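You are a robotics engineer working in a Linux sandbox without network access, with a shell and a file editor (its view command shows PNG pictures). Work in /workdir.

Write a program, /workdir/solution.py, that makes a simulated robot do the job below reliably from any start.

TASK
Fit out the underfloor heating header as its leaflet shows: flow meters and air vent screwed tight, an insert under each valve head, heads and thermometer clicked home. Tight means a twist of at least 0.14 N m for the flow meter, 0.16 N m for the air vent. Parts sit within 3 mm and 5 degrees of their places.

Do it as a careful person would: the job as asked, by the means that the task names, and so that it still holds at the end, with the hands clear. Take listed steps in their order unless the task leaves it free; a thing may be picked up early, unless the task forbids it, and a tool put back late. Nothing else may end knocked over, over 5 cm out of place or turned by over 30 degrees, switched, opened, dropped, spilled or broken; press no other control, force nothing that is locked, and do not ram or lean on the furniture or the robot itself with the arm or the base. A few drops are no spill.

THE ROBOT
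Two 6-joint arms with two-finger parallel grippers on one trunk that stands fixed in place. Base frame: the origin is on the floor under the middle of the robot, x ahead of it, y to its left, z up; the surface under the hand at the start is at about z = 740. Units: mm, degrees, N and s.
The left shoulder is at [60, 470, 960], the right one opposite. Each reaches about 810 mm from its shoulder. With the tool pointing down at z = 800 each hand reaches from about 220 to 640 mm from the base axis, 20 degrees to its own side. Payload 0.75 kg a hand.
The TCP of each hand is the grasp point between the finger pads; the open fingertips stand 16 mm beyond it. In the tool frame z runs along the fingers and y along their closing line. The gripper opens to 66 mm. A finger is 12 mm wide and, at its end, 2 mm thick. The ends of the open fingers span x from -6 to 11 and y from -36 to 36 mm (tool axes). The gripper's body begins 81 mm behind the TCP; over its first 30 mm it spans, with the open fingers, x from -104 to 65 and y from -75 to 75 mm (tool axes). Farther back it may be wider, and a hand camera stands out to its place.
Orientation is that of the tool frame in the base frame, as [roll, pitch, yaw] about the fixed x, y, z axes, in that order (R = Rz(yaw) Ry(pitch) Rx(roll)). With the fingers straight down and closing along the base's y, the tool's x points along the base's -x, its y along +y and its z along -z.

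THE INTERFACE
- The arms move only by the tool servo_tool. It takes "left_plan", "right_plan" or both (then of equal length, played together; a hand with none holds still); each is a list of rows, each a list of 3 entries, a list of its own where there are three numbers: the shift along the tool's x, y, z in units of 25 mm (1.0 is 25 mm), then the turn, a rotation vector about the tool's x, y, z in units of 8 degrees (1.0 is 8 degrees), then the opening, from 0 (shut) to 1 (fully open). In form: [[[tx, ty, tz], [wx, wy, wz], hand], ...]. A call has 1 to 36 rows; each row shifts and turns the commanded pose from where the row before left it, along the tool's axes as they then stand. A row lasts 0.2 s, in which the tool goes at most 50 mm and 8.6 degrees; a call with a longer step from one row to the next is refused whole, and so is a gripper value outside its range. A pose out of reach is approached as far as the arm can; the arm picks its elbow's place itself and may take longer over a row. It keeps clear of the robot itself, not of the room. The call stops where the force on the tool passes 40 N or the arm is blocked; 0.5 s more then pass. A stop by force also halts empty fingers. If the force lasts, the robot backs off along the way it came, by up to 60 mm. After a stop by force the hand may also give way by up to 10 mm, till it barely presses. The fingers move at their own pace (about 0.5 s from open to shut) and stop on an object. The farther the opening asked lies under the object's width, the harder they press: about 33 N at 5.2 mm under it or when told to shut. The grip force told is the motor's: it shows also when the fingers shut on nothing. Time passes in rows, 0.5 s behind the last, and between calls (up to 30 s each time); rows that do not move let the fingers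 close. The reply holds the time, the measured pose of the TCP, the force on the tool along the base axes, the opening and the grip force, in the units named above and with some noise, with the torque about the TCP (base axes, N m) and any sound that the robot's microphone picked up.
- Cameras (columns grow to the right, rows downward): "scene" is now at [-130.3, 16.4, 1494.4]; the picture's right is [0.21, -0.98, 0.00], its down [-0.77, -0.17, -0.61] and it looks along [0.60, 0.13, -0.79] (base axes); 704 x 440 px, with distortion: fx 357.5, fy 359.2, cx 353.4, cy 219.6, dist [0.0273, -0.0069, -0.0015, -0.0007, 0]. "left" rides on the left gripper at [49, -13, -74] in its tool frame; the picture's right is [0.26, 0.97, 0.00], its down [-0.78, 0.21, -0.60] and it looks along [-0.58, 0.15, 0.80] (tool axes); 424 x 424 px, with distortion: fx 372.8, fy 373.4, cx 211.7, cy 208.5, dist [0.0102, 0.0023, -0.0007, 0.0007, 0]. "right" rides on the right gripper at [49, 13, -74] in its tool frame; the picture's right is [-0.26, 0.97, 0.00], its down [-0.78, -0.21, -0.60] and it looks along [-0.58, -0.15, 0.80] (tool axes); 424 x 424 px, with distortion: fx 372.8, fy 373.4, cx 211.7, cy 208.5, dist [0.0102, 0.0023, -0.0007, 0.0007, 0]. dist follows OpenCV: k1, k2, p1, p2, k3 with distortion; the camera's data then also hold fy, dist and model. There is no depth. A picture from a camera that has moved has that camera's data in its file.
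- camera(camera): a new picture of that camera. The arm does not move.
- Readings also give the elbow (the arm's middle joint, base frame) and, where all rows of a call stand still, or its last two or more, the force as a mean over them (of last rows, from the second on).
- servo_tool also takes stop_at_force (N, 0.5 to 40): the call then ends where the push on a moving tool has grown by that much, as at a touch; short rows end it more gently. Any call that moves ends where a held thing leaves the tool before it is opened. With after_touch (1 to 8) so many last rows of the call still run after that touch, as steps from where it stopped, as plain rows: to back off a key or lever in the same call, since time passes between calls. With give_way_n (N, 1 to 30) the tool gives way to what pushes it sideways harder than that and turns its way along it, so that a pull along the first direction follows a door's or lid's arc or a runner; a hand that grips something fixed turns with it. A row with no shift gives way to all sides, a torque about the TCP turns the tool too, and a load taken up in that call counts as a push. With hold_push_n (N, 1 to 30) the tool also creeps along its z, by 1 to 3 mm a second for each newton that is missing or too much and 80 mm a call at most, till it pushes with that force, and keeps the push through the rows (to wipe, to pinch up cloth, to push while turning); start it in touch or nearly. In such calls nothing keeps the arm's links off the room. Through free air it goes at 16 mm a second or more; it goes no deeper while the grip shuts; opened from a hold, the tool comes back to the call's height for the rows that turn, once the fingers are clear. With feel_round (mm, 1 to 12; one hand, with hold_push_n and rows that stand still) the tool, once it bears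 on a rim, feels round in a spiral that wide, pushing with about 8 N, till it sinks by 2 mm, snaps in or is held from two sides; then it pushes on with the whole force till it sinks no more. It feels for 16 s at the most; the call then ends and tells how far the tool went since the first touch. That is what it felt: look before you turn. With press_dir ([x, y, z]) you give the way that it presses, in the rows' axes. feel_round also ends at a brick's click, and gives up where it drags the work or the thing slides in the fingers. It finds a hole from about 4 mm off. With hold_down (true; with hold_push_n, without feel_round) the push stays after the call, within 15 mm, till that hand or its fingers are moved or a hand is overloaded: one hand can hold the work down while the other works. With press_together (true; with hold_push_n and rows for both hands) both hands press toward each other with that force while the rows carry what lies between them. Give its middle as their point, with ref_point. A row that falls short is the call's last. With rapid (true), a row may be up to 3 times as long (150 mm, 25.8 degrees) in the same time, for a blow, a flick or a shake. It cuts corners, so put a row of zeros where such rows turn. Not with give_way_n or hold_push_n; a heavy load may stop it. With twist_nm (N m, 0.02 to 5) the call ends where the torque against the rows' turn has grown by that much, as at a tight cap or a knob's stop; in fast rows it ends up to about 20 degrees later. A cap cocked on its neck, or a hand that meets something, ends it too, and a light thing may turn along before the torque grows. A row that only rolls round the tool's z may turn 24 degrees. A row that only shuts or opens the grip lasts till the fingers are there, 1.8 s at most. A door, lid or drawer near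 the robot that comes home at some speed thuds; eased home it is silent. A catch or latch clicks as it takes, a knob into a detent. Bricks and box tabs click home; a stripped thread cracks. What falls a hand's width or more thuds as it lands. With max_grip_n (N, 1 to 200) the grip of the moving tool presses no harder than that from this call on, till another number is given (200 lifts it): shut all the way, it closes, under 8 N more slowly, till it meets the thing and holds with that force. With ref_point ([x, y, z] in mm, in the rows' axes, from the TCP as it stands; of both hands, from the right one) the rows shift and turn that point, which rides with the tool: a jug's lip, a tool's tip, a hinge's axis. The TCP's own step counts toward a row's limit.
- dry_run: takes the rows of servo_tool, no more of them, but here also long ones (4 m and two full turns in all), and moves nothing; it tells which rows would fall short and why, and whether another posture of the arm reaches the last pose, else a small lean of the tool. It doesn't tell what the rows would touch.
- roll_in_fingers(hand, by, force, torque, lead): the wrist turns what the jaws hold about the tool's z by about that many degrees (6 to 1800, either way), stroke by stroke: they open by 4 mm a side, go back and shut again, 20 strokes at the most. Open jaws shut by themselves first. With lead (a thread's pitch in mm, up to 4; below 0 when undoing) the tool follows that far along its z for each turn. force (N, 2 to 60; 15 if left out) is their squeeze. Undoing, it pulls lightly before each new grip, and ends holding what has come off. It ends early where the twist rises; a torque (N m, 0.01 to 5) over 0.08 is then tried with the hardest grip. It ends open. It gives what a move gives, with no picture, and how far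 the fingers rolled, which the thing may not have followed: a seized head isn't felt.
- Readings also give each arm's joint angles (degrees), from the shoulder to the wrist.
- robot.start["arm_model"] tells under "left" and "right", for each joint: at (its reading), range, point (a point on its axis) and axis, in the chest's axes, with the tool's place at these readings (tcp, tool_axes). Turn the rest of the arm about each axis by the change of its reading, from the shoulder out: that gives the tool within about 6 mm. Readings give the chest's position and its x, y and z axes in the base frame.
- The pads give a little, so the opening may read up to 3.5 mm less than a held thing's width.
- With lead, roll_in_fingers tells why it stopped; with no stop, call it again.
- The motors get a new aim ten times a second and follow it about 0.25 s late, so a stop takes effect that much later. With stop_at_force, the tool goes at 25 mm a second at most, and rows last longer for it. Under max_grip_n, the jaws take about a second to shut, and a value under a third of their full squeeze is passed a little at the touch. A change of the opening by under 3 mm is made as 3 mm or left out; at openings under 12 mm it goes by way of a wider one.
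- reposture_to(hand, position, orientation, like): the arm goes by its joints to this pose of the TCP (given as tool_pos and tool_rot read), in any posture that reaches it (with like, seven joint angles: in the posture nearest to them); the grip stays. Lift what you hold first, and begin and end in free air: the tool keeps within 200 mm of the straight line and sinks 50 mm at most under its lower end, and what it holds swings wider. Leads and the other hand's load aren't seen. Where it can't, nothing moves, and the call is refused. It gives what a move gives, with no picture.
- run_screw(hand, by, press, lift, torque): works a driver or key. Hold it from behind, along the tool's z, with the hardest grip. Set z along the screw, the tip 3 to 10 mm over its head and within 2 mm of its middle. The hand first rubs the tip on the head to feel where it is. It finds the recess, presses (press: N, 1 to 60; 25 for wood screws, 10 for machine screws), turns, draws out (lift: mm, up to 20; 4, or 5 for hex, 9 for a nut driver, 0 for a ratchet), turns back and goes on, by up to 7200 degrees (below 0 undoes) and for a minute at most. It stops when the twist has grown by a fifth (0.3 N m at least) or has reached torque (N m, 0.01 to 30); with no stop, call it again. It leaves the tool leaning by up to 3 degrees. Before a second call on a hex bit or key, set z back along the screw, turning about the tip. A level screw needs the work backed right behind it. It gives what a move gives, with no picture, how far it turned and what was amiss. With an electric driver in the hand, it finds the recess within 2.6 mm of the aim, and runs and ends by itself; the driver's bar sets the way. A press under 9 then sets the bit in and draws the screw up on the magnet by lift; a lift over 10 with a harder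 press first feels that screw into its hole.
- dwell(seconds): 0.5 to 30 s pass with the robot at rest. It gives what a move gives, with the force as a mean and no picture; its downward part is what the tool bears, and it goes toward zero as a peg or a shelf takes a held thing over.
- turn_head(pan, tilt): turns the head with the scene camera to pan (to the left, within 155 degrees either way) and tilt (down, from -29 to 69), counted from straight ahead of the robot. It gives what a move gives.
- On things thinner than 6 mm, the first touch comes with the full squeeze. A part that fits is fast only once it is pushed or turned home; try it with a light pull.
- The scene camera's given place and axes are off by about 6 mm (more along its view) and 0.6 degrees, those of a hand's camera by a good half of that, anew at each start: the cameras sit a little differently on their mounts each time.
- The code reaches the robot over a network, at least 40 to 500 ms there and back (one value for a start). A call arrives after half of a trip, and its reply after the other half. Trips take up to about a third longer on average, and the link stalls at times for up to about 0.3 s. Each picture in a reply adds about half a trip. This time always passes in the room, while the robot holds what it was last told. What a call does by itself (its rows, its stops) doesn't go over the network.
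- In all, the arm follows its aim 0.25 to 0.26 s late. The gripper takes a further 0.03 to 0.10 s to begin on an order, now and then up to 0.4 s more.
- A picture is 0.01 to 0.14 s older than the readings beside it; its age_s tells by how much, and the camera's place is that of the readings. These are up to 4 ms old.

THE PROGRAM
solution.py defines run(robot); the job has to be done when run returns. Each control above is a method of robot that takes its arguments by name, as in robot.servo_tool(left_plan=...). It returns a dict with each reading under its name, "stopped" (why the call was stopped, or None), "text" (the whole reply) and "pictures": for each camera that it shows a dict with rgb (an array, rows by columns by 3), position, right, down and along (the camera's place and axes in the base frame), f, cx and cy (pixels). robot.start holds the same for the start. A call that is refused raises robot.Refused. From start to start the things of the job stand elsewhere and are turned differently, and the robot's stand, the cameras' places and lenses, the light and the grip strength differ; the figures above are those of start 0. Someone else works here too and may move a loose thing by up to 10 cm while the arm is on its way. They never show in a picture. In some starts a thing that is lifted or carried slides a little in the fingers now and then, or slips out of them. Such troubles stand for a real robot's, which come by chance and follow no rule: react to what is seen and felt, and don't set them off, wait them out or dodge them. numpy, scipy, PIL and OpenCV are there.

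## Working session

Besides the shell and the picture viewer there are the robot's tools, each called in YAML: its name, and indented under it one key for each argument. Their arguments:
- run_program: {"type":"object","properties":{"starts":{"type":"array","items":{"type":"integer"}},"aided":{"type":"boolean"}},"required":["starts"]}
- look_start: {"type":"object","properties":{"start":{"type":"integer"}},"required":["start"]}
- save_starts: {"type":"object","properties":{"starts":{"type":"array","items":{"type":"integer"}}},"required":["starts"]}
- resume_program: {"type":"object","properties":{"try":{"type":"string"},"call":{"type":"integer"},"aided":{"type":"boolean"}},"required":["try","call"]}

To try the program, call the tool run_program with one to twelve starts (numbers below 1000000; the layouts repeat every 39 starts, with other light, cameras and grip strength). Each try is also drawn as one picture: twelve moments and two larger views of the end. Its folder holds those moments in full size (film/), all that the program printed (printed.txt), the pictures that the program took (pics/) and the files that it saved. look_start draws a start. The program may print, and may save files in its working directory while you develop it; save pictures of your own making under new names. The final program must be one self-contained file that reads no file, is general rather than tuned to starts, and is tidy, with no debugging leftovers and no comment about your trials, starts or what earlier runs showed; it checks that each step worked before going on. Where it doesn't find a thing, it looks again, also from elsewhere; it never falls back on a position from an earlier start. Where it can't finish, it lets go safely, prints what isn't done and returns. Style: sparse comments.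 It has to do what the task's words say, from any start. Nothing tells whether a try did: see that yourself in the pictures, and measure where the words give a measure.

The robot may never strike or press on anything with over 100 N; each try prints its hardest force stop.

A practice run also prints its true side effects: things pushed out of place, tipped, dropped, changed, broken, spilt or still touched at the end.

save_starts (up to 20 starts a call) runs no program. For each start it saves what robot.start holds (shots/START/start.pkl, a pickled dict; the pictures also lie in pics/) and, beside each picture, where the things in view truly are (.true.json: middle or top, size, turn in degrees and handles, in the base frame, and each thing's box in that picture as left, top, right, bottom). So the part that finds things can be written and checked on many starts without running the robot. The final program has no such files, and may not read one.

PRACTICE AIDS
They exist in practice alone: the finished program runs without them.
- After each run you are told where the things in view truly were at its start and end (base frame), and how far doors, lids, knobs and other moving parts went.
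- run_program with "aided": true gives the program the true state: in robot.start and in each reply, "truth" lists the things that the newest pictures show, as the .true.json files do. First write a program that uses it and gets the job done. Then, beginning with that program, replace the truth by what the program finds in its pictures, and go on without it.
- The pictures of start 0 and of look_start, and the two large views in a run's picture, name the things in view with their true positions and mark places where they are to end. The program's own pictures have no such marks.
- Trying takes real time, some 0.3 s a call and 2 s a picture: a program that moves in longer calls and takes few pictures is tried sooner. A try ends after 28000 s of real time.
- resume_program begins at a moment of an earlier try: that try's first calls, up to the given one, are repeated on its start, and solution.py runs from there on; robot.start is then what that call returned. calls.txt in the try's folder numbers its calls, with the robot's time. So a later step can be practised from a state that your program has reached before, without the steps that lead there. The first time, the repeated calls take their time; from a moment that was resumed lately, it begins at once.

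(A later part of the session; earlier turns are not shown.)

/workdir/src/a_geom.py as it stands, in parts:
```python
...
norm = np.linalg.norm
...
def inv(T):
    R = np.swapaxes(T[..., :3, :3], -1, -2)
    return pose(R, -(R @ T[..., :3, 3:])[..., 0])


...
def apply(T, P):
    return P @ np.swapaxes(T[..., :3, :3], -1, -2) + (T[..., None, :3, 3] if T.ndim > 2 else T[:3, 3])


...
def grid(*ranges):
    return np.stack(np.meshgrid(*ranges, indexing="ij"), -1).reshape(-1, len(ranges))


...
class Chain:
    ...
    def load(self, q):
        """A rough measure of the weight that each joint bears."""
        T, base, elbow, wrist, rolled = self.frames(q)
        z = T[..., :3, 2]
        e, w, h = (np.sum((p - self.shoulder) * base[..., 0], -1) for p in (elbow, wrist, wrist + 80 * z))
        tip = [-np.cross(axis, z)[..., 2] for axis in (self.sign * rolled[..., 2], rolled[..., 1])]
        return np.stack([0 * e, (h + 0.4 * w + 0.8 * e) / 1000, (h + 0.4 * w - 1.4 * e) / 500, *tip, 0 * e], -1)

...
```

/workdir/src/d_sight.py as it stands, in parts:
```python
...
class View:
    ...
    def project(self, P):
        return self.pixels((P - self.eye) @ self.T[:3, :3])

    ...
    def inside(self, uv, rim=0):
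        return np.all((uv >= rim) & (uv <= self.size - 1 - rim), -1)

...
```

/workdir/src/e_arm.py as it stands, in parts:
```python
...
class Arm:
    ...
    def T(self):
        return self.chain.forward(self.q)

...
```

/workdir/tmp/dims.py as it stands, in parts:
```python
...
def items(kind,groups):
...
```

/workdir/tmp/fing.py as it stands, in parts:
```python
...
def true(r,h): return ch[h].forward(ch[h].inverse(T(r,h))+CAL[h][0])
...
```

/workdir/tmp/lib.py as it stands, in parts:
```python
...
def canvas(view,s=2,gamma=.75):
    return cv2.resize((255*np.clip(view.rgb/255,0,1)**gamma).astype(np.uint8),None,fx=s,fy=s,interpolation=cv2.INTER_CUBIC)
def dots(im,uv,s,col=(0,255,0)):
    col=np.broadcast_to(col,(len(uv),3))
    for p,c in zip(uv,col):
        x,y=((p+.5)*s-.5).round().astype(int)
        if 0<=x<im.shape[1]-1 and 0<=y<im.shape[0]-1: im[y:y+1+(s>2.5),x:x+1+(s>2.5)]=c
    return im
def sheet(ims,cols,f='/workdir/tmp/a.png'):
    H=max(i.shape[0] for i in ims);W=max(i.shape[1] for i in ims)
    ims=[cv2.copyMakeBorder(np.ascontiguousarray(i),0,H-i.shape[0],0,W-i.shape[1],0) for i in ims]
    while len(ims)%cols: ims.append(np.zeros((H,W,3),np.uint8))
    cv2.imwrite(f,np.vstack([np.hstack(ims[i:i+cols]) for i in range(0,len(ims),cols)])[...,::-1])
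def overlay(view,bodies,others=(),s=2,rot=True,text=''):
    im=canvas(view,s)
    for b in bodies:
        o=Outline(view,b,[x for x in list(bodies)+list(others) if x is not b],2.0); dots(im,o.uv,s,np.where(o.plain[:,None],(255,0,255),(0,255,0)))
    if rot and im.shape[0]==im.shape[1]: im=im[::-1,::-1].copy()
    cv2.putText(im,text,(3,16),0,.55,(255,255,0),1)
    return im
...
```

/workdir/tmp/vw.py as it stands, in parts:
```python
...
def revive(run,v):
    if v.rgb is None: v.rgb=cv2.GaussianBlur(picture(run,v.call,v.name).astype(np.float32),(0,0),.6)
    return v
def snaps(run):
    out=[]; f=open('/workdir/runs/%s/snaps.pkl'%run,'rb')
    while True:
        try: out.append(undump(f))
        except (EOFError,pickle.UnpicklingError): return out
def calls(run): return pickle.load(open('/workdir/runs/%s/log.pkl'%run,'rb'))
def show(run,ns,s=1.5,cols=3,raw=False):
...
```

run_program:
  starts: [30,31,32,33,34,35,36,37,38,39,40,41]
  aided: true

```text
start 30: the program ran to its end; ended at 2696 s after 1109 calls; force stops 6, the hardest at 41 N; side effects: none; picture: runs/031_start30/film.png
truly, at the start (base frame, mm): valve insert middle [363.0, 235.0, 758.0], turned -156.0 degrees; valve insert middle [424.0, 341.0, 758.0], turned 102.0 degrees; valve insert middle [463.0, 419.0, 758.0], turned -92.0 degrees; flow meter middle [541.0, 411.0, 753.0], turned -76.0 degrees; valve head middle [377.0, -26.0, 760.0], turned -84.0 degrees; flow meter middle [643.0, 287.0, 753.0], turned -101.0 degrees; valve head middle [399.0, -112.0, 760.0], turned 142.0 degrees; flow meter middle [691.0, 374.0, 753.0], turned 18.0 degrees; valve head middle [492.0, -285.0, 760.0], turned -157.0 degrees; air vent middle [410.0, -363.0, 756.0], turned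 -60.0 degrees; thermometer middle [695.0, -265.0, 755.0], turned 154.0 degrees; drilled block middle [607.0, -235.0, 751.0], turned -90.0 degrees; drilled block middle [527.0, 288.0, 750.0], turned -90.0 degrees; red tray middle [512.0, -530.0, 752.0], turned -90.0 degrees
truly, at the end (base frame, mm): valve insert middle [515.0, 50.0, 822.0], turned -42.0 degrees; flow meter middle [599.0, -5.0, 844.0], turned 122.0 degrees; valve head middle [515.0, 105.0, 837.0], turned -180.0 degrees; flow meter middle [599.0, 105.0, 844.0], turned -153.0 degrees; valve head middle [515.0, 50.0, 837.0], turned -159.0 degrees; flow meter middle [599.0, 50.0, 844.0], turned 151.0 degrees; valve head middle [515.0, -5.0, 837.0], turned -113.0 degrees; air vent middle [599.0, -75.0, 844.0], turned -174.0 degrees; thermometer middle [515.0, -75.0, 821.0], turned -92.0 degrees; small flush button middle [452.0, 540.0, 752.0], turned -90.0 degrees; red tray middle [512.0, -530.0, 752.0], turned -90.0 degrees; drilled block middle [527.0, 288.0, 750.0], turned -90.0 degrees; large flush button middle [527.0, 540.0, 752.0], turned -90.0 degrees; button bezel middle [447.0, 651.0, 746.0], turned -90.0 degrees; blue push rod middle [617.0, 546.0, 781.0], turned -90.0 degrees; drilled block middle [607.0, -235.0, 751.0], turned -90.0 degrees
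truly, parts that move: element tester range dial turns from 0 (shut) to 150 (open) degrees: 0 at the start, 0 to 0 on the way, 0 at the end; bench vice screw bar turns from 0 (shut) to 200 (open) degrees: 0 at the start, 0 to 0 on the way, 0 at the end; bench vice jaw slides from 0 (shut) to 80 (open) mm: 0 at the start, 0 to 0 on the way, 0 at the end; press tool jaw turns from 0 (shut) to 85 (open) degrees: -0 at the start, -0 to -0 on the way, -0 at the end
The header is fitted out.

start 31: the program ran to its end; ended at 4515 s after 1616 calls; force stops 4, the hardest at 40 N; side effects: none; picture: runs/031_start31/film.png
truly, at the start (base frame, mm): valve insert middle [381.0, 187.0, 758.0], turned -53.0 degrees; valve insert middle [712.0, 228.0, 758.0], turned -68.0 degrees; valve insert middle [449.0, 136.0, 758.0], turned -74.0 degrees; flow meter middle [595.0, 256.0, 753.0], turned 116.0 degrees; valve head middle [324.0, -126.0, 760.0], turned -1.0 degrees; flow meter middle [589.0, 330.0, 753.0], turned -3.0 degrees; valve head middle [387.0, -32.0, 760.0], turned -150.0 degrees; flow meter middle [404.0, 105.0, 756.0], turned -138.0 degrees; valve head middle [320.0, -255.0, 760.0], turned 3.0 degrees; air vent middle [444.0, -262.0, 756.0], turned -29.0 degrees; thermometer middle [552.0, -195.0, 755.0], turned -83.0 degrees; drilled block middle [557.0, -285.0, 751.0], turned -90.0 degrees; drilled block middle [477.0, 238.0, 750.0], turned -90.0 degrees
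truly, at the end (base frame, mm): valve insert middle [465.0, 0.0, 822.0], turned -44.0 degrees; flow meter middle [549.0, -55.0, 844.0], turned 134.0 degrees; valve head middle [465.0, 0.0, 837.0], turned -90.0 degrees; flow meter middle [549.0, 55.0, 844.0], turned 78.0 degrees; valve head middle [465.0, -55.0, 837.0], turned -170.0 degrees; flow meter middle [549.0, 0.0, 844.0], turned 119.0 degrees; valve head middle [465.0, 55.0, 837.0], turned -152.0 degrees; air vent middle [549.0, -125.0, 844.0], turned 176.0 degrees; thermometer middle [465.0, -125.0, 821.0], turned -91.0 degrees; small flush button middle [402.0, 490.0, 752.0], turned -90.0 degrees; large flush button middle [477.0, 490.0, 752.0], turned -90.0 degrees; button bezel middle [397.0, 601.0, 746.0], turned -90.0 degrees; red tray middle [462.0, -580.0, 752.0], turned -90.0 degrees; drilled block middle [477.0, 238.0, 750.0], turned -90.0 degrees; blue push rod middle [567.0, 496.0, 781.0], turned -90.0 degrees; black bridge middle [482.0, 595.0, 748.0], turned -90.0 degrees
truly, parts that move: bench vice screw bar turns from 0 (shut) to 200 (open) degrees: 0 at the start, 0 to 0 on the way, 0 at the end; bench vice jaw slides from 0 (shut) to 80 (open) mm: 0 at the start, 0 to 0 on the way, 0 at the end; press tool jaw turns from 0 (shut) to 85 (open) degrees: -0 at the start, -0 to -0 on the way, -0 at the end
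valve insert 3: the valve insert does not go home
valve insert 2: no valve insert is found that can be taken
valve insert 2: no valve insert is found that can be taken
valve insert 1: no valve insert is found that can be taken
The header is fitted out.

start 32: the program ran to its end; ended at 2903 s after 1077 calls; force stops 3, the hardest at 40 N; side effects: none; picture: runs/031_start32/film.png
truly, at the start (base frame, mm): valve insert middle [658.0, 322.0, 758.0], turned 41.0 degrees; valve insert middle [366.0, 429.0, 758.0], turned 174.0 degrees; valve insert middle [412.0, 289.0, 758.0], turned 121.0 degrees; flow meter middle [477.0, 236.0, 753.0], turned 120.0 degrees; valve head middle [399.0, 163.0, 760.0], turned 0.0 degrees; flow meter middle [370.0, 365.0, 753.0], turned -66.0 degrees; valve head middle [462.0, -267.0, 760.0], turned 81.0 degrees; flow meter middle [586.0, 236.0, 753.0], turned -3.0 degrees; valve head middle [405.0, 5.0, 760.0], turned -92.0 degrees; air vent middle [361.0, -184.0, 756.0], turned 81.0 degrees; thermometer middle [455.0, -102.0, 755.0], turned 95.0 degrees; drilled block middle [607.0, -185.0, 751.0], turned -90.0 degrees; drilled block middle [527.0, 338.0, 750.0], turned -90.0 degrees
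truly, at the end (base frame, mm): flow meter middle [599.0, 100.0, 844.0], turned -179.0 degrees; valve head middle [515.0, 155.0, 837.0], turned 103.0 degrees; flow meter middle [599.0, 45.0, 844.0], turned 120.0 degrees; valve head middle [515.0, 45.0, 837.0], turned -112.0 degrees; flow meter middle [599.0, 155.0, 844.0], turned 148.0 degrees; valve head middle [514.0, 100.0, 838.0], turned 180.0 degrees; air vent middle [599.0, -25.0, 844.0], turned -131.0 degrees; thermometer middle [515.0, -25.0, 821.0], turned -90.0 degrees; red tray middle [512.0, -480.0, 752.0], turned -90.0 degrees; drilled block middle [527.0, 338.0, 750.0], turned -90.0 degrees; small flush button middle [452.0, 590.0, 752.0], turned -90.0 degrees; large flush button middle [527.0, 590.0, 752.0], turned -90.0 degrees; button bezel middle [447.0, 701.0, 746.0], turned -90.0 degrees
truly, parts that move: element tester range dial turns from 0 (shut) to 150 (open) degrees: 0 at the start, 0 to 0 on the way, 0 at the end; press tool jaw turns from 0 (shut) to 85 (open) degrees: -0 at the start, -0 to -0 on the way, -0 at the end
The header is fitted out.

start 33: the program ran to its end; ended at 2798 s after 1133 calls; force stops 7, the hardest at 40 N; side effects: none; picture: runs/031_start33/film.png
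truly, at the start (base frame, mm): valve insert middle [599.0, 425.0, 758.0], turned -139.0 degrees; valve insert middle [619.0, 194.0, 758.0], turned -91.0 degrees; valve insert middle [434.0, 286.0, 758.0], turned -21.0 degrees; flow meter middle [700.0, 327.0, 753.0], turned 140.0 degrees; valve head middle [368.0, -46.0, 760.0], turned -26.0 degrees; flow meter middle [408.0, 198.0, 753.0], turned -127.0 degrees; valve head middle [495.0, -341.0, 760.0], turned 61.0 degrees; flow meter middle [376.0, 80.0, 753.0], turned 118.0 degrees; valve head middle [354.0, -180.0, 760.0], turned -121.0 degrees; air vent middle [439.0, -154.0, 756.0], turned 109.0 degrees; thermometer middle [535.0, -195.0, 755.0], turned -20.0 degrees; drilled block middle [607.0, -235.0, 751.0], turned -90.0 degrees
truly, at the end (base frame, mm): valve insert middle [515.0, 50.0, 822.0], turned 170.0 degrees; valve insert middle [515.0, -5.0, 822.0], turned -134.0 degrees; flow meter middle [599.0, 105.0, 844.0], turned 116.0 degrees; valve head middle [515.0, 105.0, 837.0], turned 111.0 degrees; flow meter middle [599.0, -5.0, 844.0], turned 148.0 degrees; valve head middle [515.0, 50.0, 837.0], turned -156.0 degrees; flow meter middle [599.0, 50.0, 844.0], turned 138.0 degrees; valve head middle [515.0, -5.0, 837.0], turned -107.0 degrees; air vent middle [599.0, -75.0, 844.0], turned -116.0 degrees; thermometer middle [515.0, -75.0, 821.0], turned -90.0 degrees; small flush button middle [452.0, 540.0, 752.0], turned -90.0 degrees; drilled block middle [527.0, 288.0, 750.0], turned -90.0 degrees; red tray middle [512.0, -530.0, 752.0], turned -90.0 degrees; large flush button middle [527.0, 540.0, 752.0], turned -90.0 degrees; button bezel middle [447.0, 651.0, 746.0], turned -90.0 degrees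; blue push rod middle [617.0, 546.0, 781.0], turned -90.0 degrees
truly, parts that move: element tester range dial turns from 0 (shut) to 150 (open) degrees: 0 at the start, 0 to 0 on the way, 0 at the end; bench vice jaw slides from 0 (shut) to 80 (open) mm: 0 at the start, 0 to 0 on the way, 0 at the end; bench vice screw bar turns from 0 (shut) to 200 (open) degrees: 0 at the start, 0 to 0 on the way, 0 at the end
The header is fitted out.

start 34: the program ran to its end; ended at 3208 s after 1168 calls; force stops 1, the hardest at 40 N; side effects: none; picture: runs/031_start34/film.png
truly, at the start (base frame, mm): valve insert middle [341.0, 53.0, 758.0], turned 100.0 degrees; valve insert middle [351.0, 199.0, 758.0], turned 47.0 degrees; valve insert middle [624.0, 346.0, 758.0], turned 144.0 degrees; flow meter middle [535.0, 383.0, 753.0], turned 98.0 degrees; valve head middle [408.0, -206.0, 760.0], turned -168.0 degrees; flow meter middle [580.0, 205.0, 753.0], turned 136.0 degrees; valve head middle [318.0, -243.0, 760.0], turned 34.0 degrees; flow meter middle [458.0, 192.0, 753.0], turned 168.0 degrees; valve head middle [340.0, -104.0, 760.0], turned -128.0 degrees; air vent middle [336.0, -26.0, 756.0], turned -101.0 degrees; thermometer middle [379.0, -340.0, 755.0], turned -128.0 degrees; drilled block middle [477.0, 288.0, 750.0], turned -90.0 degrees; leaflet middle [721.0, 20.0, 873.0], turned -90.0 degrees; drilled block middle [557.0, -235.0, 751.0], turned -90.0 degrees
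truly, at the end (base frame, mm): flow meter middle [549.0, 50.0, 844.0], turned 120.0 degrees; valve head middle [465.0, 105.0, 837.0], turned -101.0 degrees; flow meter middle [549.0, -5.0, 844.0], turned 108.0 degrees; valve head middle [465.0, -5.0, 837.0], turned -104.0 degrees; flow meter middle [458.0, 192.0, 753.0], turned 168.0 degrees; valve head middle [465.0, 50.0, 837.0], turned -158.0 degrees; air vent middle [549.0, -75.0, 844.0], turned 158.0 degrees; thermometer middle [465.0, -75.0, 821.0], turned -90.0 degrees; small flush button middle [402.0, 540.0, 752.0], turned -90.0 degrees; drilled block middle [477.0, 288.0, 750.0], turned -90.0 degrees; red tray middle [462.0, -530.0, 752.0], turned -90.0 degrees; large flush button middle [477.0, 540.0, 752.0], turned -90.0 degrees; button bezel middle [397.0, 651.0, 746.0], turned -90.0 degrees; black bridge middle [482.0, 645.0, 748.0], turned -90.0 degrees; drilled block middle [557.0, -235.0, 751.0], turned -90.0 degrees; bridge leg middle [567.0, 638.0, 808.0], turned -90.0 degrees
truly, parts that move: press tool jaw turns from 0 (shut) to 85 (open) degrees: -0 at the start, -0 to -0 on the way, -0 at the end; bench vice screw bar turns from 0 (shut) to 200 (open) degrees: 0 at the start, 0 to 0 on the way, 0 at the end
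flow meter 1: no flow meter is found that can be taken
flow meter 1: no flow meter is found that can be taken
valve insert 2: the arm was stopped on its way
flow meter 1: no flow meter is found that can be taken
flow meter 1: no flow meter is found that can be taken
Not done: flow meter 1

start 35: the program ran to its end; ended at 3043 s after 1192 calls; force stops 3, the hardest at 40 N; side effects: none; picture: runs/031_start35/film.png
truly, at the start (base frame, mm): valve insert middle [329.0, 188.0, 758.0], turned 56.0 degrees; valve insert middle [467.0, 410.0, 758.0], turned 88.0 degrees; valve insert middle [364.0, 3.0, 758.0], turned -160.0 degrees; flow meter middle [346.0, 260.0, 753.0], turned 148.0 degrees; valve head middle [393.0, -131.0, 760.0], turned 74.0 degrees; flow meter middle [346.0, 80.0, 753.0], turned -48.0 degrees; valve head middle [334.0, -296.0, 760.0], turned 54.0 degrees; flow meter middle [354.0, 402.0, 753.0], turned 152.0 degrees; valve head middle [469.0, -233.0, 760.0], turned 116.0 degrees; air vent middle [745.0, -270.0, 756.0], turned -85.0 degrees; thermometer middle [317.0, -100.0, 755.0], turned -118.0 degrees; drilled block middle [557.0, -235.0, 751.0], turned -90.0 degrees; red tray middle [462.0, -530.0, 752.0], turned -90.0 degrees; drilled block middle [477.0, 288.0, 750.0], turned -90.0 degrees; leaflet middle [721.0, 20.0, 873.0], turned -90.0 degrees
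truly, at the end (base frame, mm): valve insert middle [465.0, 105.0, 822.0], turned -145.0 degrees; valve insert middle [465.0, 49.0, 822.0], turned -87.0 degrees; flow meter middle [549.0, 50.0, 844.0], turned 95.0 degrees; valve head middle [465.0, -5.0, 837.0], turned -104.0 degrees; flow meter middle [549.0, 105.0, 844.0], turned 115.0 degrees; valve head middle [465.0, 50.0, 837.0], turned -147.0 degrees; flow meter middle [549.0, -5.0, 844.0], turned 99.0 degrees; valve head middle [465.0, 105.0, 837.0], turned -143.0 degrees; air vent middle [549.0, -75.0, 844.0], turned -106.0 degrees; thermometer middle [465.0, -75.0, 821.0], turned -91.0 degrees; small flush button middle [402.0, 540.0, 752.0], turned -90.0 degrees; drilled block middle [477.0, 288.0, 750.0], turned -90.0 degrees; red tray middle [462.0, -530.0, 752.0], turned -90.0 degrees; large flush button middle [477.0, 540.0, 752.0], turned -90.0 degrees; button bezel middle [397.0, 651.0, 746.0], turned -90.0 degrees; drilled block middle [557.0, -235.0, 751.0], turned -90.0 degrees
truly, parts that move: element tester range dial turns from 0 (shut) to 150 (open) degrees: 0 at the start, 0 to 0 on the way, 0 at the end; bench vice screw bar turns from 0 (shut) to 200 (open) degrees: 0 at the start, 0 to 0 on the way, 0 at the end; press tool jaw turns from 0 (shut) to 85 (open) degrees: -0 at the start, -0 to -0 on the way, -0 at the end; bench vice jaw slides from 0 (shut) to 80 (open) mm: 0 at the start, 0 to 0 on the way, 0 at the end
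air vent 1: no air vent is found that can be taken
The header is fitted out.

start 36: the program ran to its end; ended at 2794 s after 1064 calls; force stops 0; side effects: none; picture: runs/031_start36/film.png
truly, at the start (base frame, mm): valve insert middle [323.0, 174.0, 758.0], turned 43.0 degrees; valve insert middle [615.0, 398.0, 758.0], turned -43.0 degrees; valve insert middle [512.0, 407.0, 758.0], turned 140.0 degrees; flow meter middle [339.0, 380.0, 753.0], turned -159.0 degrees; valve head middle [291.0, -172.0, 760.0], turned -101.0 degrees; flow meter middle [655.0, 321.0, 753.0], turned -156.0 degrees; valve head middle [320.0, -25.0, 760.0], turned -110.0 degrees; flow meter middle [310.0, 281.0, 753.0], turned 66.0 degrees; valve head middle [423.0, -210.0, 760.0], turned -1.0 degrees; air vent middle [493.0, -211.0, 756.0], turned 167.0 degrees; thermometer middle [336.0, -301.0, 755.0], turned -25.0 degrees; drilled block middle [477.0, 288.0, 750.0], turned -90.0 degrees; drilled block middle [550.0, -264.0, 751.0], turned -103.0 degrees; leaflet middle [721.0, 20.0, 873.0], turned -90.0 degrees
truly, at the end (base frame, mm): valve insert middle [465.0, 50.0, 822.0], turned 171.0 degrees; flow meter middle [549.0, 105.0, 844.0], turned 94.0 degrees; valve head middle [465.0, 50.0, 837.0], turned -103.0 degrees; flow meter middle [549.0, 50.0, 844.0], turned 172.0 degrees; valve head middle [465.0, 105.0, 837.0], turned -171.0 degrees; flow meter middle [549.0, -5.0, 844.0], turned 163.0 degrees; valve head middle [465.0, -5.0, 837.0], turned -108.0 degrees; air vent middle [549.0, -75.0, 844.0], turned 148.0 degrees; thermometer middle [465.0, -75.0, 821.0], turned -90.0 degrees; small flush button middle [402.0, 540.0, 752.0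], turned -90.0 degrees; drilled block middle [477.0, 288.0, 750.0], turned -90.0 degrees; red tray middle [462.0, -530.0, 752.0], turned -90.0 degrees; large flush button middle [477.0, 540.0, 752.0], turned -90.0 degrees; button bezel middle [397.0, 651.0, 746.0], turned -90.0 degrees; drilled block middle [550.0, -264.0, 751.0], turned -103.0 degrees; green push rod middle [567.0, 592.0, 781.0], turned -90.0 degrees
truly, parts that move: bench vice screw bar turns from 0 (shut) to 200 (open) degrees: 0 at the start, 0 to 0 on the way, 0 at the end; bench vice jaw slides from 0 (shut) to 80 (open) mm: 0 at the start, 0 to 0 on the way, 0 at the end
The header is fitted out.

start 37: the program ran to its end; ended at 2630 s after 1137 calls; force stops 7, the hardest at 40 N; side effects: none; picture: runs/031_start37/film.png
truly, at the start (base frame, mm): valve insert middle [365.0, 155.0, 758.0], turned 1.0 degrees; valve insert middle [429.0, 41.0, 758.0], turned -68.0 degrees; valve insert middle [397.0, -13.0, 758.0], turned -99.0 degrees; flow meter middle [651.0, 301.0, 753.0], turned -132.0 degrees; valve head middle [399.0, -91.0, 760.0], turned -103.0 degrees; flow meter middle [437.0, 154.0, 753.0], turned 29.0 degrees; valve head middle [437.0, -380.0, 760.0], turned 63.0 degrees; flow meter middle [356.0, 86.0, 753.0], turned 74.0 degrees; valve head middle [578.0, -424.0, 760.0], turned -141.0 degrees; air vent middle [675.0, -393.0, 756.0], turned 154.0 degrees; thermometer middle [534.0, -186.0, 755.0], turned -21.0 degrees; drilled block middle [527.0, 238.0, 750.0], turned -90.0 degrees; drilled block middle [607.0, -285.0, 751.0], turned -90.0 degrees
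truly, at the end (base frame, mm): flow meter middle [599.0, 55.0, 844.0], turned 92.0 degrees; valve head middle [515.0, 0.0, 837.0], turned 106.0 degrees; flow meter middle [599.0, 0.0, 844.0], turned 105.0 degrees; valve head middle [515.0, 55.0, 837.0], turned -139.0 degrees; flow meter middle [599.0, -55.0, 844.0], turned 113.0 degrees; valve head middle [515.0, -55.0, 837.0], turned -92.0 degrees; air vent middle [599.0, -125.0, 844.0], turned -127.0 degrees; thermometer middle [515.0, -125.0, 821.0], turned -90.0 degrees; small flush button middle [452.0, 490.0, 752.0], turned -90.0 degrees; large flush button middle [527.0, 490.0, 752.0], turned -90.0 degrees; button bezel middle [447.0, 601.0, 746.0], turned -90.0 degrees; drilled block middle [527.0, 238.0, 750.0], turned -90.0 degrees; red tray middle [512.0, -580.0, 752.0], turned -90.0 degrees; black bridge middle [532.0, 595.0, 748.0], turned -90.0 degrees; blue push rod middle [617.0, 496.0, 781.0], turned -90.0 degrees; green push rod middle [617.0, 542.0, 781.0], turned -90.0 degrees
truly, parts that move: press tool jaw turns from 0 (shut) to 85 (open) degrees: -0 at the start, -0 to -0 on the way, -0 at the end; bench vice screw bar turns from 0 (shut) to 200 (open) degrees: 0 at the start, 0 to 0 on the way, 0 at the end
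The header is fitted out.

start 38: the program ran to its end; ended at 2353 s after 1072 calls; force stops 2, the hardest at 40 N; side effects: none; picture: runs/031_start38/film.png
truly, at the start (base frame, mm): valve insert middle [500.0, 365.0, 758.0], turned 119.0 degrees; valve insert middle [331.0, -79.0, 758.0], turned -27.0 degrees; valve insert middle [326.0, 94.0, 758.0], turned 130.0 degrees; flow meter middle [686.0, 267.0, 753.0], turned 111.0 degrees; valve head middle [343.0, -239.0, 760.0], turned -100.0 degrees; flow meter middle [390.0, 165.0, 753.0], turned -63.0 degrees; valve head middle [323.0, -138.0, 760.0], turned -86.0 degrees; flow meter middle [343.0, 299.0, 753.0], turned 101.0 degrees; valve head middle [402.0, -62.0, 760.0], turned 89.0 degrees; air vent middle [451.0, -461.0, 756.0], turned 132.0 degrees; thermometer middle [450.0, -291.0, 755.0], turned 53.0 degrees; drilled block middle [557.0, -285.0, 751.0], turned -90.0 degrees; drilled block middle [477.0, 238.0, 750.0], turned -90.0 degrees; leaflet middle [721.0, -30.0, 873.0], turned -90.0 degrees
truly, at the end (base frame, mm): valve insert middle [465.0, 0.0, 822.0], turned 142.0 degrees; valve insert middle [465.0, 55.0, 822.0], turned -20.0 degrees; valve insert middle [465.0, -55.0, 822.0], turned 158.0 degrees; flow meter middle [549.0, 0.0, 844.0], turned 120.0 degrees; valve head middle [465.0, 0.0, 837.0], turned -161.0 degrees; flow meter middle [549.0, 55.0, 844.0], turned 120.0 degrees; valve head middle [465.0, 55.0, 837.0], turned -167.0 degrees; flow meter middle [549.0, -55.0, 844.0], turned 135.0 degrees; valve head middle [465.0, -55.0, 837.0], turned -148.0 degrees; air vent middle [549.0, -125.0, 844.0], turned 164.0 degrees; thermometer middle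 [465.0, -125.0, 821.0], turned -89.0 degrees; small flush button middle [402.0, 490.0, 752.0], turned -90.0 degrees; large flush button middle [477.0, 490.0, 752.0], turned -90.0 degrees; button bezel middle [397.0, 601.0, 746.0], turned -90.0 degrees; drilled block middle [477.0, 238.0, 750.0], turned -90.0 degrees; red tray middle [462.0, -580.0, 752.0], turned -90.0 degrees
truly, parts that move: bench vice screw bar turns from 0 (shut) to 200 (open) degrees: 0 at the start, 0 to 0 on the way, 0 at the end; bench vice jaw slides from 0 (shut) to 80 (open) mm: 0 at the start, 0 to 0 on the way, 0 at the end
valve head 3: the valve head is not in the hand
The header is fitted out.

start 39: the program ran to its end; ended at 2796 s after 1204 calls; force stops 3, the hardest at 40 N; side effects: none; picture: runs/031_start39/film.png
truly, at the start (base frame, mm): valve insert middle [618.0, 460.0, 758.0], turned -131.0 degrees; valve insert middle [414.0, 86.0, 758.0], turned 119.0 degrees; valve insert middle [377.0, 31.0, 758.0], turned -17.0 degrees; flow meter middle [363.0, 222.0, 753.0], turned -13.0 degrees; valve head middle [462.0, -134.0, 760.0], turned 82.0 degrees; flow meter middle [368.0, 329.0, 753.0], turned -38.0 degrees; valve head middle [329.0, 136.0, 760.0], turned -175.0 degrees; flow meter middle [365.0, 422.0, 753.0], turned -91.0 degrees; valve head middle [338.0, -113.0, 760.0], turned 18.0 degrees; air vent middle [583.0, -107.0, 756.0], turned -100.0 degrees; thermometer middle [373.0, -292.0, 755.0], turned 123.0 degrees; drilled block middle [557.0, -186.0, 751.0], turned -90.0 degrees; drilled block middle [477.0, 338.0, 750.0], turned -90.0 degrees; leaflet middle [721.0, 70.0, 873.0], turned -90.0 degrees
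truly, at the end (base frame, mm): flow meter middle [549.0, 155.0, 844.0], turned 128.0 degrees; valve head middle [465.0, 155.0, 837.0], turned 19.0 degrees; flow meter middle [549.0, 100.0, 844.0], turned 107.0 degrees; valve head middle [465.0, 45.0, 837.0], turned -106.0 degrees; flow meter middle [549.0, 45.0, 844.0], turned 167.0 degrees; valve head middle [465.0, 100.0, 837.0], turned -132.0 degrees; air vent middle [549.0, -25.0, 844.0], turned -53.0 degrees; thermometer middle [465.0, -25.0, 821.0], turned -90.0 degrees; red tray middle [462.0, -480.0, 752.0], turned -90.0 degrees; drilled block middle [477.0, 338.0, 750.0], turned -90.0 degrees; small flush button middle [402.0, 590.0, 752.0], turned -90.0 degrees; large flush button middle [477.0, 590.0, 752.0], turned -90.0 degrees; button bezel middle [397.0, 701.0, 746.0], turned -90.0 degrees; drilled block middle [557.0, -189.0, 751.0], turned -85.0 degrees; green push rod middle [567.0, 642.0, 781.0], turned -90.0 degrees; black bridge middle [482.0, 695.0, 748.0], turned -90.0 degrees
truly, parts that move: press tool jaw turns from 0 (shut) to 85 (open) degrees: -0 at the start, -0 to -0 on the way, -0 at the end; bench vice screw bar turns from 0 (shut) to 200 (open) degrees: 0 at the start, 0 to 0 on the way, 0 at the end; bench vice jaw slides from 0 (shut) to 80 (open) mm: 0 at the start, 0 to 0 on the way, 0 at the end; element tester range dial turns from 0 (shut) to 150 (open) degrees: 0 at the start, 0 to 0 on the way, 0 at the end
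The header is fitted out.

start 40: the program ran to its end; ended at 2832 s after 1171 calls; force stops 4, the hardest at 40 N; side effects: none; picture: runs/031_start40/film.png
truly, at the start (base frame, mm): valve insert middle [626.0, 207.0, 758.0], turned -136.0 degrees; valve insert middle [405.0, -8.0, 758.0], turned 76.0 degrees; valve insert middle [438.0, 310.0, 758.0], turned 66.0 degrees; flow meter middle [577.0, 140.0, 753.0], turned -171.0 degrees; valve head middle [511.0, -444.0, 760.0], turned 113.0 degrees; flow meter middle [460.0, 59.0, 757.0], turned -153.0 degrees; valve head middle [521.0, -357.0, 760.0], turned -18.0 degrees; flow meter middle [689.0, 319.0, 753.0], turned 73.0 degrees; valve head middle [523.0, -256.0, 760.0], turned 69.0 degrees; air vent middle [386.0, -150.0, 756.0], turned 45.0 degrees; thermometer middle [404.0, -226.0, 755.0], turned 94.0 degrees; drilled block middle [607.0, -285.0, 751.0], turned -90.0 degrees; drilled block middle [527.0, 238.0, 750.0], turned -90.0 degrees; red tray middle [512.0, -580.0, 752.0], turned -90.0 degrees
truly, at the end (base frame, mm): valve insert middle [515.0, 55.0, 822.0], turned -92.0 degrees; valve insert middle [515.0, 0.0, 822.0], turned -7.0 degrees; flow meter middle [599.0, 55.0, 844.0], turned 153.0 degrees; valve head middle [515.0, -55.0, 837.0], turned -160.0 degrees; flow meter middle [599.0, -55.0, 844.0], turned -64.0 degrees; valve head middle [515.0, 0.0, 837.0], turned -176.0 degrees; flow meter middle [599.0, 0.0, 844.0], turned 139.0 degrees; valve head middle [515.0, 55.0, 837.0], turned -164.0 degrees; air vent middle [599.0, -125.0, 844.0], turned -129.0 degrees; thermometer middle [515.0, -125.0, 821.0], turned -92.0 degrees; small flush button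 middle [452.0, 490.0, 752.0], turned -90.0 degrees; large flush button middle [527.0, 490.0, 752.0], turned -90.0 degrees; button bezel middle [447.0, 601.0, 746.0], turned -90.0 degrees; red tray middle [512.0, -580.0, 752.0], turned -90.0 degrees; drilled block middle [527.0, 238.0, 750.0], turned -90.0 degrees; black bridge middle [532.0, 595.0, 748.0], turned -90.0 degrees
truly, parts that move: press tool jaw turns from 0 (shut) to 85 (open) degrees: -0 at the start, -0 to -0 on the way, -0 at the end; bench vice screw bar turns from 0 (shut) to 200 (open) degrees: 0 at the start, 0 to 0 on the way, 0 at the end; element tester range dial turns from 0 (shut) to 150 (open) degrees: 0 at the start, 0 to 0 on the way, 0 at the end
The header is fitted out.

start 41: the program ran to its end; ended at 2636 s after 1208 calls; force stops 10, the hardest at 40 N; side effects: none; picture: runs/031_start41/film.png
truly, at the start (base frame, mm): valve insert middle [394.0, 273.0, 758.0], turned -95.0 degrees; valve insert middle [755.0, 269.0, 758.0], turned -171.0 degrees; valve insert middle [413.0, 101.0, 758.0], turned 152.0 degrees; flow meter middle [642.0, 246.0, 753.0], turned -131.0 degrees; valve head middle [401.0, -122.0, 760.0], turned 68.0 degrees; flow meter middle [634.0, 146.0, 753.0], turned 2.0 degrees; valve head middle [447.0, -353.0, 760.0], turned -116.0 degrees; flow meter middle [453.0, 31.0, 756.0], turned -119.0 degrees; valve head middle [389.0, -204.0, 760.0], turned 30.0 degrees; air vent middle [724.0, -369.0, 756.0], turned -119.0 degrees; thermometer middle [536.0, -401.0, 755.0], turned 164.0 degrees; button bezel middle [447.0, 601.0, 746.0], turned -90.0 degrees; black bridge middle [532.0, 595.0, 748.0], turned -90.0 degrees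; small flush button middle [452.0, 490.0, 752.0], turned -90.0 degrees; bridge leg middle [617.0, 634.0, 808.0], turned -90.0 degrees; bridge leg middle [617.0, 588.0, 808.0], turned -90.0 degrees
truly, at the end (base frame, mm): valve insert middle [515.0, -1.0, 822.0], turned -159.0 degrees; flow meter middle [599.0, -55.0, 844.0], turned 111.0 degrees; valve head middle [515.0, 0.0, 837.0], turned -102.0 degrees; flow meter middle [599.0, 55.0, 844.0], turned 105.0 degrees; valve head middle [515.0, -55.0, 837.0], turned -108.0 degrees; flow meter middle [599.0, 0.0, 844.0], turned 134.0 degrees; valve head middle [515.0, 55.0, 837.0], turned -133.0 degrees; air vent middle [599.0, -125.0, 844.0], turned -174.0 degrees; thermometer middle [515.0, -125.0, 821.0], turned -90.0 degrees; small flush button middle [452.0, 490.0, 752.0], turned -90.0 degrees; large flush button middle [527.0, 490.0, 752.0], turned -90.0 degrees; button bezel middle [447.0, 601.0, 746.0], turned -90.0 degrees; drilled block middle [527.0, 238.0, 750.0], turned -90.0 degrees; red tray middle [512.0, -580.0, 752.0], turned -90.0 degrees; blue push rod middle [617.0, 496.0, 781.0], turned -90.0 degrees; black bridge middle [532.0, 595.0, 748.0], turned -90.0 degrees
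truly, parts that move: bench vice screw bar turns from 0 (shut) to 200 (open) degrees: 0 at the start, 0 to 0 on the way, 0 at the end; press tool jaw turns from 0 (shut) to 85 (open) degrees: -0 at the start, -0 to -0 on the way, -0 at the end
The header is fitted out.
```

```bash
cd /workdir && python3 tmp/sm.py 031_start34 031_start31 031_start35 | cut -c1-300 | awk '/^031|END|TROUBLE|thud|search/'; grep -n "new\|survey" runs/031_start34/log.txt | head -30 | cut -c1-120
```

```text
031_start34
  1168 END t 3208.20 cpu 455.26
  308 mete0 pk0 pt0 pr0 ps0 st0   347 TROUBLE no flow meter is found that can be taken 
  347 mete0 pk0 pt0 pr0 ps0 st0   350 search12; 378 search13; 407 TROUBLE no flow meter is found that can be taken 
  603 inse1 pk1 pt0 pr0 ps0 st0   618 thud |S10 ; 618 TROUBLE the arm was stopped on its way 
  618 inse1 pk1 pt0 pr1 ps1 st0 0.29 [-0.0 -0.1 -0.6] tilt 0.81  619 search1; 625 search1; 628 search3
  1063 mete0 pk0 pt0 pr0 ps0 st0   1063 search10; 1088 search12; 1114 TROUBLE no flow meter is found that can be taken 
  1114 mete0 pk0 pt0 pr0 ps0 st0   1114 search12; 1141 search12; 1167 TROUBLE no flow meter is found that can be taken 
031_start31
  1616 END t 4514.60 cpu 343.86
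  583 inse2 pk1 pt0 pr1 ps3 st0 0.25 [0.1 0.2 1.5] tilt 2.37  620 slid 0.43 [-2.7 -0.3 1.8 1.6 -5.7 -0.3]; 695 TROUBLE the valve insert does not go home 
  695 inse2 pk0 pt0 pr0 ps1 st0 0.29 [-0.1 -0.1 0.0] tilt 1.37  695 search1
  716 inse1 pk0 pt0 pr0 ps0 st0   721 search3; 732 search3; 742 search3; 752 search3; 763 search3; 774 search3; 786 search3; 797 search3; 809 search3; 819 search3; 829 search3; 839 search3; 845 TROUBLE no valve insert is found that can be taken 
  845 inse1 pk0 pt0 pr0 ps0 st0   848 search3; 859 search3; 869 search3; 880 search3; 892 search3; 904 search3; 914 search3; 926 search3; 938 search3; 949 search3; 959 search3; 970 search3; 976 TROUBLE no valve insert is found that can be taken 
  976 inse0 pk0 pt0 pr0 ps0 st0   980 search3; 991 search3; 1003 search3; 1016 search3; 1027 search3; 1039 search2; 1047 search3; 1058 search3; 1069 search3; 1079 search3; 1090 search3; 1101 search3; 1109 TROUBLE no valve insert is found that can be taken 
  1109 inse0 pk1 pt0 pr1 ps2 st0 0.26 [-0.2 0.0 -0.1] tilt 1.82  1113 search3
031_start35
  1192 END t 3043.10 cpu 193.39
  427 vent0 pk0 pt0 pr0 ps0 st0   432 search12; 463 search11; 488 TROUBLE no air vent is found that can be taken 
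  488 vent0 pk2 pt1 pr1 ps0 st18 0.38 [0.1 0.2 -0.5] tilt 0.06 rise 0.32 488 search11; 513 search12
  846 inse0 pk1 pt0 pr1 ps1 st0 0.32 [-0.1 0.0 0.0] tilt 0.74  849 search3; 912S3 ; 913S21 ; 915S3 
3:36 survey 12 0.95
4:64   new valve head 0.94 [413.6 -203.4 759.4] [1.0 0.2 0.0]
5:64   new valve head 0.92 [345.2 -100.9 758.9] [0.6 0.8 0.0]
6:64   new valve head 0.89 [322.2 -241.8 760.0] [-0.8 -0.6 0.0]
7:64   new thermometer 0.88 [385.6 -337.0 761.7] [0.0 -0.0 1.0]
8:64   new flow meter 0.82 [470.7 193.5 751.8] [-1.0 0.2 -0.0]
9:64   new flow meter 0.81 [546.0 388.5 752.6] [-1.0 -0.2 -0.0]
10:64   new air vent 0.73 [340.3 -20.2 755.7] [0.2 1.0 -0.0]
11:64   new flow meter 0.78 [577.7 199.3 752.4] [0.3 0.9 -0.1]
12:64   new valve insert 0.84 [343.9 55.5 762.8] [0.0 0.0 1.0]
13:64   new valve insert 0.78 [352.3 201.8 762.5] [0.0 -0.0 1.0]
14:64   new valve insert 0.84 [624.1 351.1 762.7] [-0.0 -0.0 1.0]
174:350 survey 12 0.96
184:378 survey 13 0.95
330:607   new thermometer 0.62 [388.9 -305.5 762.6] [0.0 -0.1 1.0]
342:619 survey 1 1.00
345:625 survey 1 1.00
348:628 survey 3 0.82
351:638   new valve insert 0.70 [337.2 -20.6 750.4] [0.7 0.6 0.2]
700:1063 survey 10 0.94
702:1088 survey 12 0.95
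707:1114 survey 12 0.96
709:1141 survey 12 0.95
```

```bash
cd /workdir && awk '$1>=308 && $1<=380' runs/031_start34/log.txt | cut -c1-150 | grep -v "follow [vta]" | head -40; echo; awk '$1>=716 && $1<=745' runs/031_start31/log.txt | cut -c1-150; echo;  awk '$1>=427 && $1<=560' runs/031_start35/log.txt | grep -v "follow [vt]" | cut -c1-150 | head -40; grep -m12 "new" runs/031_start35/log.txt | grep vent
```

```text
308 == flow meter 0
308 @ begin t 987.70 cpu 64.28
308  pick left [470.7 193.5 751.8] slant 70 cost 13.92 4.02 open 5.00 False
313  pick left [470.7 193.5 751.8] slant 70 cost 14.32 4.02 open 5.00 True
317  pick left [470.7 193.5 751.8] slant 70 cost 15.32 4.02 open 5.00 True
320  pick left [470.7 193.5 751.8] slant 70 cost 16.32 4.02 open 5.00 True
323  pick left [470.7 193.5 751.8] slant 70 cost 17.32 4.02 open 5.00 True
326  pick left [470.7 193.5 751.8] slant 70 cost 18.32 4.02 open 5.00 True
329  pick left [470.7 193.5 751.8] slant 70 cost 19.32 4.02 open 5.00 True
332  pick left [470.7 193.5 751.8] slant 70 cost 20.32 4.02 open 5.00 True
335  pick left [470.7 193.5 751.8] slant 70 cost 21.32 4.02 open 5.00 True
338  pick left [470.7 193.5 751.8] slant 70 cost 22.32 4.02 open 5.00 True
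341  pick left [470.7 193.5 751.8] slant 70 cost 23.32 4.02 open 5.00 True
344  pick left [470.7 193.5 751.8] slant 70 cost 24.32 4.02 open 5.00 True
347 TROUBLE no flow meter is found that can be taken 
347 == flow meter 0
347 @ begin t 1170.00 cpu 196.71
350 survey 12 0.96
378   follow flow meter 0.80 -0.86 0.98 [-0.2 0.0 0.7]
378 survey 13 0.95

716     header 0.42 [-0.0 -0.3 0.1 0.0 -0.0 0.0]
716    stands 0.29 [-0.1 -0.1 0.0] tilt 1.37 spin -0.12
716 == valve insert 1
716 @ begin t 2105.30 cpu 101.80
716  pick left [449.7 133.4 761.4] slant 50 cost 3.31 1.68 open 14.00 False
721   follow valve insert 0.43 -0.37 1.00 [0.4 -1.5 -0.8]
721 survey 3 0.94
728   follow valve head 0.64 -0.90 0.50 [-0.4 0.6 0.1]
728   follow valve insert 0.80 -0.79 1.00 [-0.3 -1.0 -0.4]
728   new valve insert 0.85 [449.8 133.7 761.6] [-0.0 0.0 1.0]
728  pick left [449.8 133.7 761.6] slant 50 cost 3.55 1.68 open 14.00 False
732   follow valve insert 0.40 -0.30 1.00 [0.4 -1.3 -0.8]
732 survey 3 0.92
739   follow valve head 0.88 -0.94 0.67 [-1.4 0.5 0.5]
739   follow valve head 0.86 -0.92 1.00 [0.1 -0.2 1.2]
739   follow valve insert 0.76 -0.71 1.00 [0.0 0.7 -0.0]
739   new valve insert 0.84 [449.9 133.8 762.3] [-0.0 0.0 1.0]
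739  pick left [449.9 133.8 762.3] slant 50 cost 3.18 1.68 open 14.00 False
742   follow valve insert 0.47 -0.45 1.00 [0.3 -1.1 -1.7]
742 survey 3 0.94

427 == air vent 0
427 @ begin t 1326.00 cpu 74.25
427  pick right [739.6 -271.1 755.1] slant -100 cost 14.19 4.02 open 5.00 False
432   follow air vent 0.77 -0.79 1.00 [2.0 -0.9 -3.6]
432 survey 12 0.95
463   follow air vent 0.64 -0.78 1.00 [-0.1 0.2 -0.5]
463 survey 11 0.95
488   follow air vent 0.68 -0.72 1.00 [-0.1 0.6 -0.0]
488 TROUBLE no air vent is found that can be taken 
488 == air vent 0
488 @ begin t 1497.20 cpu 88.85
488 survey 11 0.96
513   follow air vent 0.61 -0.70 1.00 [-0.5 0.7 0.3]
513 survey 12 0.95
539   follow air vent 0.59 -0.70 1.00 [0.0 -0.6 1.6]
539  pick right [740.9 -271.0 752.9] slant -90 cost 21.79 4.02 open 5.00 False
543   follow air vent 0.75 -0.85 0.95 [0.3 -0.8 -0.4]
543  pick right [741.2 -271.8 752.4] slant -90 cost 20.79 4.02 open 5.00 True
547   close 0.70 [-0.7 -0.1 0.3] 0.53
550   at grip [-0.8 -0.9 -1.3 0.1 0.2 -0.4]
552   shut 31.00 32.70
554     in hand 0.60 slid [1.3 0.2 0.9 -0.3 0.3 -0.0] slant -89.81 w 31.00
554   seat cost inf 0.02
554   put [427.3 -351.4 755.8] 90.00
556     in hand 0.68 slid [0.0 -0.1 -0.0 0.0 0.0 0.0] slant -89.80 w 31.00
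558   down [1.6 -1.0 1.7 -0.5 0.1 -0.1] [-1.3 1.2 -1.7]
69   new air vent 0.55 [739.6 -271.1 755.1] [-0.0 1.0 -0.0]
```

```bash
cd /workdir && export OMP_NUM_THREADS=1 OPENBLAS_NUM_THREADS=1 && cat > tmp/a.py <<'E'
exec(open('/workdir/tmp/vw.py').read())
ims=show('031_start34',[313],1,raw=True)+show('031_start31',[721],1,raw=True)+show('031_start35',[432,543],1)
S=[x for x in snaps('031_start34') if x[0]==378][-1]
v=min(S[2],key=lambda v: norm(v.project(np.array([470.,193,752]))-212)); ims.append(overlay(revive('031_start34',v),S[3],S[4],1))
S=[x for x in snaps('031_start35') if x[0]==463][-1]
v=min(S[2],key=lambda v: norm(v.project(np.array([740.,-271,752]))-212)); ims.append(overlay(revive('031_start35',v),S[3],S[4],1))
sheet(ims,4)
E
python3 tmp/a.py
```

```text
(no output)
```

View /workdir/tmp/a.png

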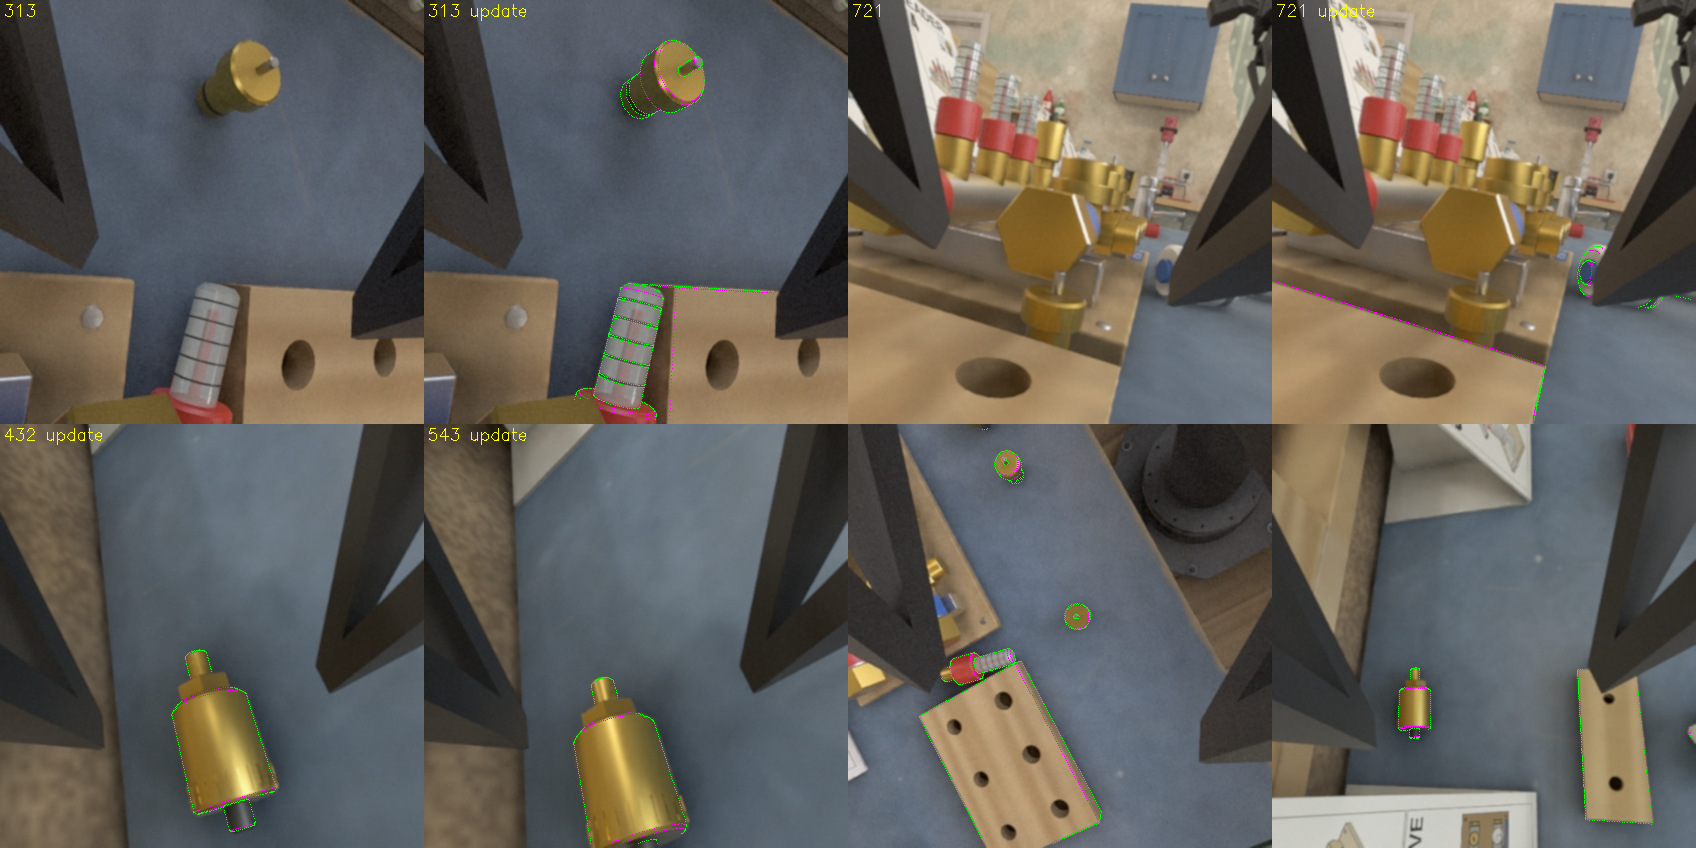

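```bash
cd /workdir && export OMP_NUM_THREADS=1 OPENBLAS_NUM_THREADS=1 && cat > tmp/a.py <<'E'
exec(open('/workdir/tmp/vw.py').read())
run='031_start35'
S=[x for x in snaps(run) if x[1]=='update' and x[0]<=543]
H=S[0][4][0].T; V=[v for x in S for v in x[2]]
V=[v for v in V if v.inside(v.project(apply(H,np.array([380.,-300,0]))),10) and (apply(H,np.array([380.,-300,0]))-v.eye)@v.T[:3,2]>0]
ims=[]
for v in V[:8]:
    revive(run,v); im=canvas(v,1)
    for x,z,c in ((310,0,(0,255,0)),(360,0,(255,255,0)),(410,0,(255,0,0)),(410,100,(255,0,255))):
        P=apply(H,grid([x],np.arange(-600,100,6.),[z])); P=P[(P-v.eye)@v.T[:3,2]>50]; dots(im,v.project(P),1,c)
    im=im.copy(); cv2.putText(im,'%d %s'%(v.call,apply(inv(H),v.eye).round()),(3,16),0,.5,(255,255,0),1); ims.append(im)
sheet(ims,4)
import json
for s in (0,1,2):
    a=[t for t in calls('031_start%d'%(39+s))[0][3]['truth']] 
    b={}
    for f in glob.glob('shots/%d/pics/*.true.json'%s):
        j=json.load(open(f)); j=j if isinstance(j,list) else j['things']
        for t in j: b[tuple(t['centre'])]=t['name']
    print(s,sorted((v,k) for k,v in b.items() if v in('flow meter','air vent')))
E
python3 tmp/a.py
```

```text
0 [('air vent', (583.0, -107.0, 756.0)), ('flow meter', (363.0, 222.0, 753.0)), ('flow meter', (364.0, 422.0, 753.0)), ('flow meter', (368.0, 329.0, 753.0))]
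1 [('air vent', (386.0, -150.0, 756.0)), ('flow meter', (460.0, 59.0, 757.0)), ('flow meter', (577.0, 140.0, 753.0)), ('flow meter', (689.0, 319.0, 753.0))]
2 [('air vent', (724.0, -369.0, 756.0)), ('flow meter', (453.0, 31.0, 756.0)), ('flow meter', (634.0, 146.0, 753.0)), ('flow meter', (642.0, 246.0, 753.0))]
```

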